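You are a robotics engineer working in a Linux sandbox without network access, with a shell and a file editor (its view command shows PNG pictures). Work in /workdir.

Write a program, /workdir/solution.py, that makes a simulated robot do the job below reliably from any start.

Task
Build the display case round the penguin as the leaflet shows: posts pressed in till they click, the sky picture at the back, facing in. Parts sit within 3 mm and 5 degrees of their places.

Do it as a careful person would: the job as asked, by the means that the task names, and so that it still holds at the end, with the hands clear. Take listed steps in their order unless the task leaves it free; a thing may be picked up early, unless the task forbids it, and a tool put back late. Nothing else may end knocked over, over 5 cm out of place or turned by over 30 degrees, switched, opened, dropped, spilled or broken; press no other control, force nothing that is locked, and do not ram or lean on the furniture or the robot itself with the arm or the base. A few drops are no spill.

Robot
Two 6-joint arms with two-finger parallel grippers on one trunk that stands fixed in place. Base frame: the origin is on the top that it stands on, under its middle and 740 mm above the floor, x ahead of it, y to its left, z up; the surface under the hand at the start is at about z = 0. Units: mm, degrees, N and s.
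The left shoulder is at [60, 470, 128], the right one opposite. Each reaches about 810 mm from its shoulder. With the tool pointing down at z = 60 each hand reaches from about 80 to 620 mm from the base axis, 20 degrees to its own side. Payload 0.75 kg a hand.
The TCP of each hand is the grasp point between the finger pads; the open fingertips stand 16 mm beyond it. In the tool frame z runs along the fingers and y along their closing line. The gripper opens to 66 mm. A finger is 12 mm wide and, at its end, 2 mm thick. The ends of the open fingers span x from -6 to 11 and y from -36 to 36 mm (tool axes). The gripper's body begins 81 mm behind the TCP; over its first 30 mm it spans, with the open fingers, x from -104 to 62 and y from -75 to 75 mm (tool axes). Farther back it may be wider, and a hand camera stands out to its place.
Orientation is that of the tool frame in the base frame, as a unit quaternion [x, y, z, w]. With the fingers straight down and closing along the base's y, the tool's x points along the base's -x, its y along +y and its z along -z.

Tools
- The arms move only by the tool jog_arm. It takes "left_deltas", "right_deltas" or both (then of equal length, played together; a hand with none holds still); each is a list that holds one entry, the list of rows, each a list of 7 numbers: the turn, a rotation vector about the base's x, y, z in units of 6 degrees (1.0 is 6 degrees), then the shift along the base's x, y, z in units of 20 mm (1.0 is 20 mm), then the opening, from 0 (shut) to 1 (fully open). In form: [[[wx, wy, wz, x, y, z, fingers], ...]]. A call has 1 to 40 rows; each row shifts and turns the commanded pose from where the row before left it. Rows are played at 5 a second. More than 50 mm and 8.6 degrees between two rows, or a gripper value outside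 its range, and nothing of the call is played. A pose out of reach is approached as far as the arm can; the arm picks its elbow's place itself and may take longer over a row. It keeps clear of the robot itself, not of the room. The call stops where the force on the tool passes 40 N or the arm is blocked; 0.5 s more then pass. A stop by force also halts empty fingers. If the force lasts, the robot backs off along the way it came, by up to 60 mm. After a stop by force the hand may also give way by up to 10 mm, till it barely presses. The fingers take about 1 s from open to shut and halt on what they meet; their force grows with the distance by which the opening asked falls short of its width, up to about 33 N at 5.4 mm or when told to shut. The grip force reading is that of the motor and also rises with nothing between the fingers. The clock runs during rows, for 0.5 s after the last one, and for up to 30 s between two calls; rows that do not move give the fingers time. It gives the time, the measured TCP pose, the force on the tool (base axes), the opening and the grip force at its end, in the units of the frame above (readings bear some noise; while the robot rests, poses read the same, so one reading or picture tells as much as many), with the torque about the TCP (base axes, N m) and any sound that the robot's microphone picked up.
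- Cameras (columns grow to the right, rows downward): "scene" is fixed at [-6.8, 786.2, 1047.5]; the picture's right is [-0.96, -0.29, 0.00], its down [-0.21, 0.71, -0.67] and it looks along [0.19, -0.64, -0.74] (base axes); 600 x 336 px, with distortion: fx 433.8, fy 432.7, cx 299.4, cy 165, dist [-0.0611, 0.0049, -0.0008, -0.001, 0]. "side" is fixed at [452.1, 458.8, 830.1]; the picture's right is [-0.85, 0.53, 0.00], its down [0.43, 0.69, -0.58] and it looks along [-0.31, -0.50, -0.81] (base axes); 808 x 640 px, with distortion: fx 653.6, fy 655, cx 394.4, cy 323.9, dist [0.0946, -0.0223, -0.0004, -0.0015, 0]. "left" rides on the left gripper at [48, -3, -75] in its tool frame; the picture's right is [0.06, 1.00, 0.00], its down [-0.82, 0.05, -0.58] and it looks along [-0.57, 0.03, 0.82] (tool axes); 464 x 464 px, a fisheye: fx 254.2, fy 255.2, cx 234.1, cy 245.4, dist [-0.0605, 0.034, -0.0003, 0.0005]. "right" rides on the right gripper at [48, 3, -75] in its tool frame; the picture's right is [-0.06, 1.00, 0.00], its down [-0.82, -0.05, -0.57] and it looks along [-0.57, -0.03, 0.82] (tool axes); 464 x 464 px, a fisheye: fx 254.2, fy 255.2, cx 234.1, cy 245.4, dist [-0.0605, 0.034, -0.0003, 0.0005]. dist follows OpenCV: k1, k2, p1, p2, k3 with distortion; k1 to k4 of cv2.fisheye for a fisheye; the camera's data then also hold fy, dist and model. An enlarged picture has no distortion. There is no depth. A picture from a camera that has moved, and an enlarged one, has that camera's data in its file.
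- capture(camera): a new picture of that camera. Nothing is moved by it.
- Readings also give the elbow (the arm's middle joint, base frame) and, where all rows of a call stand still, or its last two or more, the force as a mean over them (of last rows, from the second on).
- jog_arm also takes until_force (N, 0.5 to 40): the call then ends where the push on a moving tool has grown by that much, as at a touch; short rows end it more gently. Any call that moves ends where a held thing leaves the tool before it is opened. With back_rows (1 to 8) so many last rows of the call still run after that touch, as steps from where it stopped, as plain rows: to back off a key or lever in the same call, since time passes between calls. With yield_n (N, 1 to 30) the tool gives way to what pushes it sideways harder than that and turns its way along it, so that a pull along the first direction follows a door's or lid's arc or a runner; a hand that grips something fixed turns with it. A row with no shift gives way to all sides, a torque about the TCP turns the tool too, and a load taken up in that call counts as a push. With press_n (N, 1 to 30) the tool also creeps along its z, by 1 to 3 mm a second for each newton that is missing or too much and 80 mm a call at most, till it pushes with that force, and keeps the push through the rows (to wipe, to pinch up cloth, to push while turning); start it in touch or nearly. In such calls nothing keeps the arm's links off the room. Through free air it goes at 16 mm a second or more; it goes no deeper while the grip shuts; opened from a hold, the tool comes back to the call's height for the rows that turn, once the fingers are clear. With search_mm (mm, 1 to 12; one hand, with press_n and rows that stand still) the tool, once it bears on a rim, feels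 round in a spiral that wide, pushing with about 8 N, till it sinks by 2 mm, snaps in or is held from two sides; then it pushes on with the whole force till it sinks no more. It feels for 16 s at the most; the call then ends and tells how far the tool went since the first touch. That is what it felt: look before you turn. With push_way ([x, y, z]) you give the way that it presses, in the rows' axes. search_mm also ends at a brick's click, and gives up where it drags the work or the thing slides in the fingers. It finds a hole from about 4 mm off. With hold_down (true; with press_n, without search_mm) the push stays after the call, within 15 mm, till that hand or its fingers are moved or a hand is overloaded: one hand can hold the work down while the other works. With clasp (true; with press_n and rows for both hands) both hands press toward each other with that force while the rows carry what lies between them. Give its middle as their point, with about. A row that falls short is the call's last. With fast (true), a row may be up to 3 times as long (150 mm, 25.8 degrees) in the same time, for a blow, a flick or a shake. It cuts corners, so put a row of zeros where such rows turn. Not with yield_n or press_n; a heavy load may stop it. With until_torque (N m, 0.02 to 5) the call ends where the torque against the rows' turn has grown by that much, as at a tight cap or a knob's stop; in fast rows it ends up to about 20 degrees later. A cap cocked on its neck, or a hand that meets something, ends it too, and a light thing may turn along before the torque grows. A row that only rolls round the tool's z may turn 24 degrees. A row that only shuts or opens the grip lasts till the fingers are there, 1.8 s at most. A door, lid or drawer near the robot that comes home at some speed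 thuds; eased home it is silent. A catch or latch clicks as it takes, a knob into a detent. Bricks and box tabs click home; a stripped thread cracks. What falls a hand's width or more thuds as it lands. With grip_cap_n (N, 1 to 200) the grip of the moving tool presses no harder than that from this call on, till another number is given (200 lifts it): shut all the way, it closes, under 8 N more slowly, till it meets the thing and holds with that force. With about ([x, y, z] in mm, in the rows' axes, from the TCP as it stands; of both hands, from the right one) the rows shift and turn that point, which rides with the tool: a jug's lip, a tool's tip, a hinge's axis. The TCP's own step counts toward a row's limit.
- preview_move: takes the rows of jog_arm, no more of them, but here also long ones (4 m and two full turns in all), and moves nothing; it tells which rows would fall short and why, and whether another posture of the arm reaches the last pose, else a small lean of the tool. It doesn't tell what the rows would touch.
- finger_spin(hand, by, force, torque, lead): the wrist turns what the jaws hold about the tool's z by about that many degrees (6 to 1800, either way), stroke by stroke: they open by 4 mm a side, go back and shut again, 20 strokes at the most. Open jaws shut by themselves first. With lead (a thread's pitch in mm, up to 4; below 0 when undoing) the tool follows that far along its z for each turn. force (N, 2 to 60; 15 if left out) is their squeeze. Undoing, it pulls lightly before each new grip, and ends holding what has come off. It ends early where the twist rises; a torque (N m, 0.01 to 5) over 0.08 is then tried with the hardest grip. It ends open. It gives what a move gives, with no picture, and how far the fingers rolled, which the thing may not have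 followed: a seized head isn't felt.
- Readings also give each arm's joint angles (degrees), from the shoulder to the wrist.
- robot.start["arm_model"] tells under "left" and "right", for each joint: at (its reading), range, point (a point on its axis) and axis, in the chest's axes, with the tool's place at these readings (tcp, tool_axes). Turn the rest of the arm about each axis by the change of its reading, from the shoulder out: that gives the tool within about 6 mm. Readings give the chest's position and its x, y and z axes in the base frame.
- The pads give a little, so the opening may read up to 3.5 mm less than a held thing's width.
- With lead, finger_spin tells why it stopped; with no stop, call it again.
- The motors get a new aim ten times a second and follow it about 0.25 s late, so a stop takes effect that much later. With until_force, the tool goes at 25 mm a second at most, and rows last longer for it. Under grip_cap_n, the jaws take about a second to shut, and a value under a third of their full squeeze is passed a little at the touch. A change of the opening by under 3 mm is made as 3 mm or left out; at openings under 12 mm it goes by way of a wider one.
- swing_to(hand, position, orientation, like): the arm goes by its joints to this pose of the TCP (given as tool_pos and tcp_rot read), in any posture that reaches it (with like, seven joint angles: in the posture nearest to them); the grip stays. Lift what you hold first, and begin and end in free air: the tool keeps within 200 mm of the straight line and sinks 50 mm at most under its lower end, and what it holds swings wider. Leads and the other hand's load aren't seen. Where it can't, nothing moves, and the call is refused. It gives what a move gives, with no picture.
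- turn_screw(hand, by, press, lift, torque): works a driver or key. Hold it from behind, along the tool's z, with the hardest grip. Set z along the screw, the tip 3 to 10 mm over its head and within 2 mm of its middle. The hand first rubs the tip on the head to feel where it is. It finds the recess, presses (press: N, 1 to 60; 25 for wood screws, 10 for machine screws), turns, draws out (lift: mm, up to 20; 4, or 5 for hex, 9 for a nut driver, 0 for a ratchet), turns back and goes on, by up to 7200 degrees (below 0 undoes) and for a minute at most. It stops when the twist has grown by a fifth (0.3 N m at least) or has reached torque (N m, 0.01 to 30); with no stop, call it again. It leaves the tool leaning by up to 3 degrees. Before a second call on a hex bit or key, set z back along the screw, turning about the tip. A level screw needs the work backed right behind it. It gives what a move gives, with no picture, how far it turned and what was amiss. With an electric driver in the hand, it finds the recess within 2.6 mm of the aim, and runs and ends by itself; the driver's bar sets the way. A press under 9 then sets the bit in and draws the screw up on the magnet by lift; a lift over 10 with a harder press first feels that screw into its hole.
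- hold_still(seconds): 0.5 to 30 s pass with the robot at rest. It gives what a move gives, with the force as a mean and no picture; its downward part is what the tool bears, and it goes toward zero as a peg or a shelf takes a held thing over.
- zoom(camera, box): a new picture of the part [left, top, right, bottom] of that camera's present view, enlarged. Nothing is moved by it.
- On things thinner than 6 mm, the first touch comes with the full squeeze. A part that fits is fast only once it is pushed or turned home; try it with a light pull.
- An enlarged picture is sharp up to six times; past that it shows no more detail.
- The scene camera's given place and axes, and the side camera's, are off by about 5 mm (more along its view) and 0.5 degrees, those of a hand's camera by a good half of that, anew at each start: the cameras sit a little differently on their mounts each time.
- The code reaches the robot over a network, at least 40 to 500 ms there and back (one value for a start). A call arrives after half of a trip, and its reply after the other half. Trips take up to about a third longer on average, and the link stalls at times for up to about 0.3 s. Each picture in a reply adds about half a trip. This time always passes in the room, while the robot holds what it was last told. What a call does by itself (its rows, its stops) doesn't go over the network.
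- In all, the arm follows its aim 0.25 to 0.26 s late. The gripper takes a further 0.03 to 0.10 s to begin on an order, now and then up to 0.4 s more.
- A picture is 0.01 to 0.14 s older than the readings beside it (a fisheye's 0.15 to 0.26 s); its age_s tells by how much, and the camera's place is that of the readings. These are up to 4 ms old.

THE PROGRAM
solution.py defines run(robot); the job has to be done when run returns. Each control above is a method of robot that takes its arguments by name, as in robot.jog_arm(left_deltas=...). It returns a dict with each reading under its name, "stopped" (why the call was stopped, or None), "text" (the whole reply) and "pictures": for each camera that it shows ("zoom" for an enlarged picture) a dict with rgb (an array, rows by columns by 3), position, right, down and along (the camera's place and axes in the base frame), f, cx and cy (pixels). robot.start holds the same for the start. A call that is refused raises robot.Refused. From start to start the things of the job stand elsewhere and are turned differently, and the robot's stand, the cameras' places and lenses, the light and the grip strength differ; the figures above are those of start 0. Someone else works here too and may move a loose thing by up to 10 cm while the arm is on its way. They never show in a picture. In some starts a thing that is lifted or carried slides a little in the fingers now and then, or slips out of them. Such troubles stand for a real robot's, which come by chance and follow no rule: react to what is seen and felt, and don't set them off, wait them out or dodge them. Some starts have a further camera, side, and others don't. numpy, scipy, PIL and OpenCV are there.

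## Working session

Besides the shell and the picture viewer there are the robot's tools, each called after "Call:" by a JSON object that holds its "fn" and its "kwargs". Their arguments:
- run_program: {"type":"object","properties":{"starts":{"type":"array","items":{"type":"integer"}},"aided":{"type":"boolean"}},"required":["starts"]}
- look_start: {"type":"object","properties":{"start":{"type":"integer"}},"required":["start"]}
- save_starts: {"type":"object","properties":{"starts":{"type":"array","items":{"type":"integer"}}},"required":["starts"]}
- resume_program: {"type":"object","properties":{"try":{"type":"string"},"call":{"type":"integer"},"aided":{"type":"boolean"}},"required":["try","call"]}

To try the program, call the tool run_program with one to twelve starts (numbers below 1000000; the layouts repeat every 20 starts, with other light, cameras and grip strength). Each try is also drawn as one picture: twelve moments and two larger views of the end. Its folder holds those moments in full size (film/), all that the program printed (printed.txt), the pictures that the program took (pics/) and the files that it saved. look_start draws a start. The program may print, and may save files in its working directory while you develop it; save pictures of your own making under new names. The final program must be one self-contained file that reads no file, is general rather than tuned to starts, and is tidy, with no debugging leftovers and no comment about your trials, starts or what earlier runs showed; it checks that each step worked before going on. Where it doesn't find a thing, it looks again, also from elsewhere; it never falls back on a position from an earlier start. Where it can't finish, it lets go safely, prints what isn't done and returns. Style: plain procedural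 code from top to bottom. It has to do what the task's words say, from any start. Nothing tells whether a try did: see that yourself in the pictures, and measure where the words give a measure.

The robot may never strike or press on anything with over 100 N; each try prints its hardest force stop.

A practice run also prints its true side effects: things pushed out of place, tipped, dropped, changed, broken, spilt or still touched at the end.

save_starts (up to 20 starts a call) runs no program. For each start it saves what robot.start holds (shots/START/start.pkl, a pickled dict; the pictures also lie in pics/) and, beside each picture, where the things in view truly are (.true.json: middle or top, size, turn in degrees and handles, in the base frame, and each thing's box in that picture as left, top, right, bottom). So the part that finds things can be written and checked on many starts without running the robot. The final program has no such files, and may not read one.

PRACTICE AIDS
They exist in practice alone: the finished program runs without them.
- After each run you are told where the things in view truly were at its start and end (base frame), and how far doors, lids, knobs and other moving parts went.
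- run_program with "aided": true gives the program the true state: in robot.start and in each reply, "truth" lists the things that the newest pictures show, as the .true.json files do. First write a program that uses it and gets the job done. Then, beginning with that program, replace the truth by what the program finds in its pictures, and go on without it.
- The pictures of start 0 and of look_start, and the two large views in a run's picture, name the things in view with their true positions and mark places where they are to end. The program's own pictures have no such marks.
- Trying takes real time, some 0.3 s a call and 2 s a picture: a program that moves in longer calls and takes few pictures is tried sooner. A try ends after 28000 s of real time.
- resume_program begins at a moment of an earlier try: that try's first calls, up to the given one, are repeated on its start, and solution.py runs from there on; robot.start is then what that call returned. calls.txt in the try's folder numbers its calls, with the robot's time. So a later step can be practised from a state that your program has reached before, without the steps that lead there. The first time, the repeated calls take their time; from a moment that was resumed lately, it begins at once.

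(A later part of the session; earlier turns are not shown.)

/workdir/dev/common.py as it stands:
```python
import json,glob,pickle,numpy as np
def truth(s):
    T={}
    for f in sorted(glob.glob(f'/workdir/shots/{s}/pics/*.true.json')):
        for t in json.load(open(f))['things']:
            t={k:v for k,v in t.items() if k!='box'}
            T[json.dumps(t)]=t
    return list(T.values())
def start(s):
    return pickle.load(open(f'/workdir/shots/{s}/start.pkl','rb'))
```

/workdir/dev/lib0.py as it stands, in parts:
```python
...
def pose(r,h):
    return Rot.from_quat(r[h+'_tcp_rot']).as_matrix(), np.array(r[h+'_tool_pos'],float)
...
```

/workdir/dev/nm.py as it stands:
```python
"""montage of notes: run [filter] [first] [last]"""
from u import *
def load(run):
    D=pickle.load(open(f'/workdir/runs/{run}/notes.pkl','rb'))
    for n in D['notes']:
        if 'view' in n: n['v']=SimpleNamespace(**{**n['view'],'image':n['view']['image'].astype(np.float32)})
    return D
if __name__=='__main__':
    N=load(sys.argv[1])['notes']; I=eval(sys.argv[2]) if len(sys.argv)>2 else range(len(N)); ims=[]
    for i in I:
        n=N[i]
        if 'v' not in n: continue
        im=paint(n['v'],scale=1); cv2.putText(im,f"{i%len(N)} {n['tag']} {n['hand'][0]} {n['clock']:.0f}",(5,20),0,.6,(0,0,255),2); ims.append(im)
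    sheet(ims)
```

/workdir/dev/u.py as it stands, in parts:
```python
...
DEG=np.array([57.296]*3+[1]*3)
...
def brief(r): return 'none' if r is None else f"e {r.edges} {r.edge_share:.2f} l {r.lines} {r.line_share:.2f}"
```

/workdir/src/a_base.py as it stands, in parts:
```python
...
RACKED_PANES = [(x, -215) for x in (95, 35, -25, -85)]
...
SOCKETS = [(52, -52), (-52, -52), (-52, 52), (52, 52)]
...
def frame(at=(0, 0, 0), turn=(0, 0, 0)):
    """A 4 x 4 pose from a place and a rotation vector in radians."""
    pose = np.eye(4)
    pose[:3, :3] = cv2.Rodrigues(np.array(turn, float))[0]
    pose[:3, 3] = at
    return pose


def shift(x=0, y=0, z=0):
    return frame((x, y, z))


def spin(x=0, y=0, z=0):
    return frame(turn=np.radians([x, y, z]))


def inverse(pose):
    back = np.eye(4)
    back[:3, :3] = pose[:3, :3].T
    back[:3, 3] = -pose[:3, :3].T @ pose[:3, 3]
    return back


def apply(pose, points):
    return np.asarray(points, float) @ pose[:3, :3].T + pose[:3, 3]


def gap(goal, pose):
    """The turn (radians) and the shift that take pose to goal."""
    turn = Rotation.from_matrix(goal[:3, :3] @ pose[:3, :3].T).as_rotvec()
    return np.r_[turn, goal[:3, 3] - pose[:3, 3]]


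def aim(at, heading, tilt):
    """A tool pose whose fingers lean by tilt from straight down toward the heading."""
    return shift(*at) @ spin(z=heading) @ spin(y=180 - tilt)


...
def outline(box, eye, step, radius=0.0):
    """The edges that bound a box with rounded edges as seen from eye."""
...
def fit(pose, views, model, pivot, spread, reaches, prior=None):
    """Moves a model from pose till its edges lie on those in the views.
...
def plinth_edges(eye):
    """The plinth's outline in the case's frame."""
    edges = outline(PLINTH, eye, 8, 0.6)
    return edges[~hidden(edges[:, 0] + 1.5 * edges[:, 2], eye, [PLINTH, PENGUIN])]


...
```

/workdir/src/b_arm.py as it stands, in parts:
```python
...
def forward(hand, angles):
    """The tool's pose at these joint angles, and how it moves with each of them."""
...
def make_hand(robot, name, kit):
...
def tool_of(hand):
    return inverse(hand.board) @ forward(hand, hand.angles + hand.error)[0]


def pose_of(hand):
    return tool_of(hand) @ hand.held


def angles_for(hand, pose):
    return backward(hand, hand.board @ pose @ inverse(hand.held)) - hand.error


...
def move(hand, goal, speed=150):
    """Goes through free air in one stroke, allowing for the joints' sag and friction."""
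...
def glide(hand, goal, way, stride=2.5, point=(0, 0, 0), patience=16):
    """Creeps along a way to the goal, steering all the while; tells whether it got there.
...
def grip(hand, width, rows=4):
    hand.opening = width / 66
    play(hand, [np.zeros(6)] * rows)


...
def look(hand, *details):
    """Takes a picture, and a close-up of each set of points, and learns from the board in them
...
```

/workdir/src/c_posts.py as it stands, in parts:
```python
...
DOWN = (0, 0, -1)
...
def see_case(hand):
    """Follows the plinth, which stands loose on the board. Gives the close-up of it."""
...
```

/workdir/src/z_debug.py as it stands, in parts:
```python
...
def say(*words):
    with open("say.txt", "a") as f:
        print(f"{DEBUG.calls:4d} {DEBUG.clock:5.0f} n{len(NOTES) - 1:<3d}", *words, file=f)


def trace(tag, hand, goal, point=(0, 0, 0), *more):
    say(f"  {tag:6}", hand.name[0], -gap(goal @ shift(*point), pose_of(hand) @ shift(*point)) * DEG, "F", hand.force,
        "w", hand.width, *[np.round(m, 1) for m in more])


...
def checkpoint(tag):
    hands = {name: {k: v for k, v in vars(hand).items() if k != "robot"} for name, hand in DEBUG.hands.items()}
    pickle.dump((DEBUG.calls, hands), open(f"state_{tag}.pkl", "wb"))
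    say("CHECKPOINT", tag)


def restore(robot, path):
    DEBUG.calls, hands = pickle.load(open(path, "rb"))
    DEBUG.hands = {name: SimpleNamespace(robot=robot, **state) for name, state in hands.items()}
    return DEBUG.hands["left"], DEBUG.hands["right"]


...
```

View /workdir/dev/t.png

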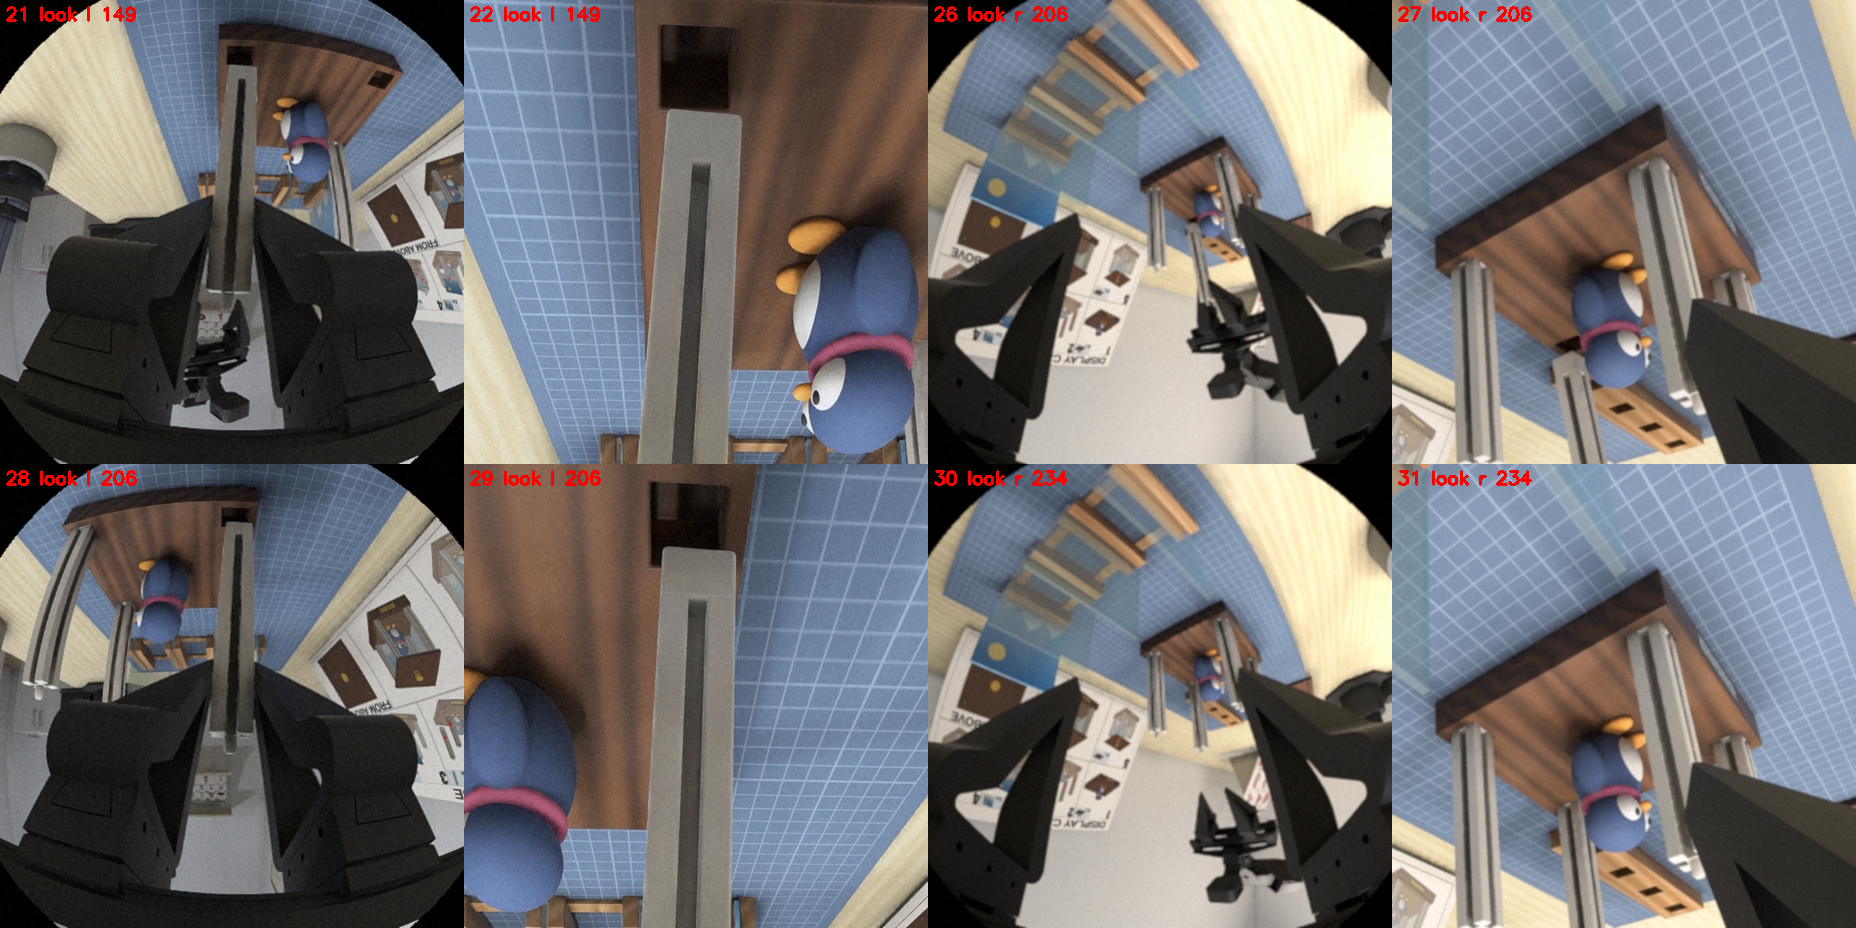

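```bash
cd /workdir/dev; cat > t32.py <<'E'
from nm import *
for s in range(20):
    T=truth(s); P=[t['centre'] for t in T if t['name']=='penguin plinth'][0]
    print(s,[(round(t['centre'][0]-P[0]),t['yaw']) for t in T if 'sky' in t['name']],end=' ')
print()
def model(eye,reach):
    b=outline((-8,-8,0,8,8,124),eye,4,0.5); return [("any",b[(b[:,0,2]>18)&(b[:,0,2]<122)])]
for run in ('017_start1','017_start7','017_start15'):
    N=load(run)['notes']; n=N[31]; 
    case=fit(n['case'],[n['v']],lambda e,r:[("walnut",plinth_edges(e))],np.zeros(3),(0.01,0.01,3,3,3,.01),(4,2.5,1.5)).pose
    for sx,sy in SOCKETS[:3]:
        p=case@shift(sx,sy,17)
        r=fit(p,[N[k]['v'] for k in (31,)],model,p[:3,3],(1,1,0.01,0.3,0.3,0.01),(3,2,1.2,.8))
        print(run,sx,sy,gap(r.pose@shift(z=124),p@shift(z=124))*DEG,r.doubt[:2],brief(r))
E
python3 t32.py
cat > r1.py <<'E'
from u import *
exec(open('/workdir/src/b_arm.py').read())
def record(*a):pass
def path(hand,poses,label):
    out=[]
    for name,T in poses:
        a=pose_of(hand); w=gap(T,a); worst=[]
        try:
            for k in range(1,21):
                hand.angles=angles_for(hand,frame(a[:3,3]+w[3:]*k/20,w[:3]*k/20)@shift(*-a[:3,3])@a); worst.append(np.degrees(hand.angles))
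        except Trouble: out.append(name+' X'); continue
        worst=np.array(worst); tool=forward(hand,hand.angles)[0]
        d=np.linalg.norm(apply(tool,(0,0,-200))-hand.points[1])
        out.append(f"{name} {d:.0f} {np.degrees(hand.angles).round().astype(int).tolist()} w{np.abs(worst[:,4]).min():.0f} j{np.abs(np.diff(worst,axis=0)).max():.0f}")
    print(label); print('   '+'\n   '.join(out))
if __name__=='__main__':
  for P in ((275,-50),(325,50)):
    h=make_hand(SimpleNamespace(start=start(0)),'right',None); h.board=shift(*P); t=48
    A=lambda x,y,z,hd:aim((x,y,z),hd,t)
    path(h,[('watch',aim((-70,-200,200),55,30)),('sky',A(95,-215,113,90)),('up',A(95,-215,255,90)),('back',A(52,0,250,90)),('seat',A(52,0,131,90)),('r3',A(35,-215,113,90)),('up',A(35,-215,255,90)),('right',A(0,-52,250,0)),('seat',A(0,-52,131,0)),('up',A(0,-52,200,0)),('r1',A(-85,-215,113,90)),('up',A(-85,-215,255,90)),('front',A(-52,0,250,90))],P)
  for P in ((275,0),(325,50)):
    h=make_hand(SimpleNamespace(start=start(0)),'left',None); h.board=shift(*P)
    path(h,[('a',A(-85,-100,255,-90)),('r1',A(-85,-215,113,-90)),('up',A(-85,-180,150,-90)),('left',A(0,52,250,0)),('seat',A(0,52,131,0))],P)
E
python3 r1.py
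```

```text
0 [(95, -90.0)] 1 [(95, -90.0)] 2 [(95, -90.0)] 3 [(95, -90.0)] 4 [(95, -90.0)] 5 [(95, -90.0)] 6 [(95, -90.0)] 7 [(95, -90.0)] 8 [(95, -90.0)] 9 [(95, -90.0)] 10 [(95, -90.0)] 11 [(95, -90.0)] 12 [(95, -90.0)] 13 [(95, -90.0)] 14 [(95, -90.0)] 15 [(95, -90.0)] 16 [(95, -90.0)] 17 [(95, -90.0)] 18 [(95, -90.0)] 19 [(95, -90.0)] 
017_start1 52 -52 [-0.84  0.67 -0.    1.58  1.76 -0.02] [0.49 0.39] e 50 1.00 l 0 0.00
017_start1 -52 -52 [ 0.32 -0.17  0.   -0.28 -0.74 -0.  ] [0.61 0.22] e 43 0.86 l 0 0.00
017_start1 -52 52 [ 0.31 -0.3   0.   -0.6  -0.71 -0.  ] [0.88 0.2 ] e 25 0.50 l 0 0.00
017_start7 52 -52 [-0.71  0.54 -0.    1.33  1.51 -0.02] [0.48 0.38] e 50 1.00 l 0 0.00
017_start7 -52 -52 [ 0.25 -0.13  0.   -0.22 -0.59 -0.  ] [0.72 0.28] e 38 0.76 l 0 0.00
017_start7 -52 52 [ 0.11  0.04  0.    0.38 -0.29 -0.  ] [0.93 0.24] e 10 0.20 l 0 0.00
017_start15 52 -52 [-0.32  0.26 -0.    0.69  0.66 -0.  ] [0.49 0.37] e 50 1.00 l 0 0.00
017_start15 -52 -52 [ 0.33 -0.09  0.   -0.19 -0.77 -0.  ] [0.49 0.15] e 50 1.00 l 0 0.00
017_start15 -52 52 [-0.18  0.05 -0.    0.15  0.4  -0.  ] [0.81 0.18] e 35 0.70 l 0 0.00
(275, -50)
   watch 295 [58, -37, 133, -2, 54, 3] w54 j6
   sky 337 [10, 3, 124, 58, 60, -114] w46 j8
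   up 409 [10, -8, 106, 49, 77, -90] w60 j1
   back 459 [46, 5, 93, 41, 52, -62] w52 j2
   seat 404 [46, 12, 107, 58, 38, -85] w38 j1
   r3 282 [13, -7, 136, 60, 57, -114] w38 j2
   up 366 [13, -19, 117, 49, 75, -88] w58 j2
   right 453 [80, 3, 94, -49, 77, 89] w35 j16
   seat 398 [80, 10, 109, -55, 64, 107] w64 j1
   up 427 [80, 5, 102, -51, 71, 96] w64 j1
   r1 185 [24, -32, 156, 60, 52, -104] w15 j30
   up 297 [24, -42, 133, 46, 73, -74] w53 j2
   front 407 [59, -7, 107, 35, 42, -49] w42 j3
(325, 50)
   watch 368 [60, -15, 116, -3, 49, 6] w49 j4
   sky 410 [24, 15, 106, 58, 53, -101] w38 j7
   up 471 [24, 7, 89, 47, 69, -78] w54 j1
   back 551 [50, 27, 60, 35, 58, -50] w58 j3
   seat 507 [50, 30, 78, 46, 42, -67] w42 j1
   r3 358 [28, 6, 119, 62, 48, -104] w41 j3
   up 427 [28, -3, 102, 47, 64, -77] w49 j2
   right 546 [76, 25, 63, -47, 81, 79] w33 j14
   seat 501 [76, 29, 80, -51, 67, 95] w67 j1
   up 524 [76, 26, 71, -48, 75, 86] w68 j1
   r1 266 [41, -10, 139, 69, 37, -102] w10 j34
   up 353 [41, -22, 120, 43, 55, -66] w38 j3
   front 499 [60, 14, 80, 31, 46, -43] w45 j3
(275, 0)
   a 512 [73, 16, 76, 19, 43, -26] w43 j6
   r1 565 [76, 46, 54, 18, 35, -24] w35 j2
   up 541 [75, 36, 65, 19, 34, -26] w34 j1
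   left 495 [81, 13, 82, -48, 80, 87] w29 j10
   seat 445 [81, 19, 97, -53, 67, 104] w67 j1
(325, 50)
   a 488 [64, 11, 84, 28, 44, -39] w44 j7
   r1 532 [70, 38, 68, 30, 31, -40] w31 j2
   up 510 [68, 29, 76, 31, 33, -41] w31 j0
   left 463 [72, 6, 92, -48, 72, 83] w25 j11
   seat 409 [72, 12, 106, -56, 59, 102] w59 j1
```

```bash
cd /workdir/src; cat > d_panes.py <<'E'


# ---------------------------------------------------------------- the panes
# A pane's frame has its origin in the middle of its lower edge, x along that edge and z up.

PANE_HOLD = aim((0, 0, 100), 0, 48)


def take_pane(hand, place):
    pane = shift(*place, 13) @ spin(z=90 if hand.name == "right" else -90)
    hold = pane @ PANE_HOLD
    move(hand, pane @ shift(-30, 0, 90) @ PANE_HOLD)
    look(hand)
    grip(hand, 30, 1)
    move(hand, pane @ shift(-15, 0, 32) @ PANE_HOLD, 80)
    look(hand)
    glide(hand, hold, pane[:3, :3] @ (15, 0, -32), 6)
    look(hand)
    grip(hand, 8, 3)
    grip(hand, 0, 4)
    trace("taken", hand, hold, (0, 0, 0), hand.reply[hand.name + "_grasp_force"])
    hand.held = inverse(tool_of(hand)) @ pane
    move(hand, shift(z=35) @ pane, 40)
    look(hand)
    move(hand, shift(z=150) @ pane)


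def watch(hand, target, heading, details):
    """Looks down at a place on top of the case from the side."""
    move(hand, shift(*target) @ spin(z=heading) @ aim((-125, 0, 75), 0, 34))
    return look(hand, *details)
E
cat > x4.py <<'E'


def job(robot):
    left, right = restore(robot, '/workdir/runs/017_start%d/state_post3.pkl' % START)
    kit = left.kit
    move(left, aim((20, 200, 240), -90, 34))
    see_case(left)
    move(right, aim((0, -260, 240), 90, 40))
    for place, slot, headings in ((RACKED_PANES[0], shift(52, 0, 141) @ spin(z=90), (-110, -60)), (RACKED_PANES[1], shift(0, -52, 141), (-105, -55))):
        take_pane(right, place)
        slot = kit.case @ slot
        move(right, slot @ shift(z=30))
        try:
            look(right)
        except Trouble:
            say('no own look')
        move(right, slot @ shift(z=12), 60)
        for heading in headings:
            far = 0 if slot[1, 3] > -20 else 30
            watch(left, apply(kit.case, (0, far, 0)) + slot[:3, 3] - kit.case[:3, 3], heading, [apply(slot, [(-62, 0, -10), (62, 0, -10), (-50, 0, 50), (50, 0, 50)])])
        checkpoint('hover%d' % far)
        if far == 0:
            pane = shift(*place, 13) @ spin(z=90)
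            move(right, shift(z=150) @ pane)
            move(right, shift(z=40) @ pane)
            look(right)
            glide(right, pane, DOWN, 4)
            right.held = np.eye(4)
            grip(right, 30, 3)
            move(right, shift(z=60) @ pose_of(right))
E
(cat a_base.py b_arm.py c_posts.py d_panes.py z_debug.py x4.py; echo "START = 15") > ../solution.py; grep CHECK ../runs/017_start*/say.txt | grep post3
```

```text
../runs/017_start1/say.txt: 197   234 n29  CHECKPOINT post3
../runs/017_start15/say.txt: 202   231 n29  CHECKPOINT post3
../runs/017_start7/say.txt: 195   248 n29  CHECKPOINT post3
```

```bash
cd /workdir/src; cat > x4.py <<'E'


def job(robot):
    left, right = restore(robot, '/workdir/runs/017_start%d/state_post3.pkl' % START)
    kit = left.kit
    move(left, aim((20, 200, 240), -90, 34))
    see_case(left)
    move(right, aim((0, -260, 240), 90, 40))
    take_pane(right, RACKED_PANES[1])
    for slot, headings in ((shift(52, 0, 141) @ spin(z=90), (-110, -60)), (shift(0, -52, 141), (-105, -55))):
        slot = kit.case @ slot
        move(right, slot @ shift(z=30))
        try:
            look(right)
        except Trouble:
            say('no own look')
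        move(right, slot @ shift(z=12), 60)
        for heading in headings:
            watch(left, slot[:3, 3], heading, [apply(slot, [(-62, 0, -10), (62, 0, -10), (-50, 0, 50), (50, 0, 50)])])
        checkpoint('hover%d' % headings[1])
        move(left, aim((20, 200, 240), -90, 34))
        move(right, slot @ shift(z=30))
E
(cat a_base.py b_arm.py c_posts.py d_panes.py z_debug.py x4.py; echo "START = 15") > ../solution.py
```

```text
(no output)
```

Call:
{"fn": "resume_program", "kwargs": {"try": "017_start15", "call": 202}}

```text
start 15: the program ran to its end; ended at 285 s after 46 calls; force stops 0; side effects: case pane is still touched; picture: runs/018_start15/film.png
truly, at the start (base frame, mm): sky pane middle [370.0, -215.0, 68.0], turned -90.0 degrees; clear pane middle [310.0, -215.0, 68.0], turned -90.0 degrees; clear pane middle [250.0, -215.0, 68.0], turned -90.0 degrees; clear pane middle [190.0, -215.0, 68.0], turned -90.0 degrees; case lid middle [247.0, 255.0, 22.0], turned -10.0 degrees; grooved corner post middle [355.0, 290.0, 75.0], turned -90.0 degrees; grooved corner post middle [355.0, 235.0, 75.0], turned -90.0 degrees; grooved corner post middle [355.0, 180.0, 75.0], turned -90.0 degrees; grooved corner post middle [355.0, 125.0, 75.0], turned -90.0 degrees; penguin plinth middle [275.0, 0.0, 54.0], turned -90.0 degrees; blue work board middle [295.0, 0.0, 16.0], turned -90.0 degrees; display case leaflet middle [590.0, 2.0, 133.0], turned -89.0 degrees; clay doughnut middle [240.0, 580.0, 9.0], turned 90.0 degrees
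truly, at the end (base frame, mm): sky pane middle [370.0, -215.0, 68.0], turned -90.0 degrees; clear pane middle [280.0, -50.0, 217.0], turned -179.0 degrees; clear pane middle [250.0, -215.0, 68.0], turned -90.0 degrees; clear pane middle [190.0, -215.0, 68.0], turned -90.0 degrees; case lid middle [247.0, 255.0, 22.0], turned -10.0 degrees; grooved corner post middle [327.0, -50.0, 83.0], turned -89.0 degrees; grooved corner post middle [223.0, -51.0, 83.0], turned -89.0 degrees; grooved corner post middle [222.0, 53.0, 83.0], turned -90.0 degrees; grooved corner post middle [326.0, 54.0, 83.0], turned -90.0 degrees; penguin plinth middle [275.0, 2.0, 54.0], turned -89.0 degrees; blue work board middle [295.0, 0.0, 16.0], turned -90.0 degrees; display case leaflet middle [590.0, 2.0, 133.0], turned -89.0 degrees; clay doughnut middle [240.0, 580.0, 9.0], turned 90.0 degrees
```

```bash
cd /workdir/runs; cut -c1-120 018_start15/say.txt | tail -12; cd ../dev; python3 nm.py 018_start15 'range(4,16)'
```

```text
 212   242 n3     glide  r [ -0.57   0.78   0.07   0.34 -13.26  24.66] F [ 0.3 -0.9  2.2] w 29.9 0.6
 213   243 n3     glide  r [-0.11  0.15  0.24  0.26 -8.89 19.11] F [1.1 0.6 1.3] w 29.9 0
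 214   244 n3     glide  r [-0.1   0.15  0.25  0.91 -6.34 14.66] F [-0.1 -0.9  2.2] w 29.9 0.9
 215   245 n3     glide  r [-0.11 -0.    0.19  0.96 -4.1   8.81] F [ 0.9 -0.3  2.3] w 29.9 0.6
 216   246 n3     glide  r [-0.06  0.18  0.18  0.11 -2.38  4.68] F [ 1.  -1.1  1.8] w 29.9 0.5
 217   246 n3     glide  r [-0.06  0.18  0.18 -0.3  -1.67  2.97] F [ 0.2 -0.4  3. ] w 29.9 1.1
 218   248 n3     glide  r [-0.1  -0.    0.2  -0.23 -0.55  0.65] F [ 0.  -0.1  1.7] w 29.9 0.0
 219   248 n3     glide  r [-0.09  0.15  0.27 -0.33 -0.65  0.44] F [ 0.4 -0.3  1.8] w 29.9 1.1
 220   250 n3     glide  r [-0.09  0.15  0.27 -0.74  0.06 -0.36] F [-0.2 -0.7  3.8] w 29.9 1.2
 223   253 n4     taken  r [-0.03 -0.22  0.08 -0.42  0.39 -2.11] F [ 0.1 -1.1  1.5] w 2.0 30.3
 235   266 n10  CHECKPOINT hover-60
 246   281 n15  CHECKPOINT hover-55
```

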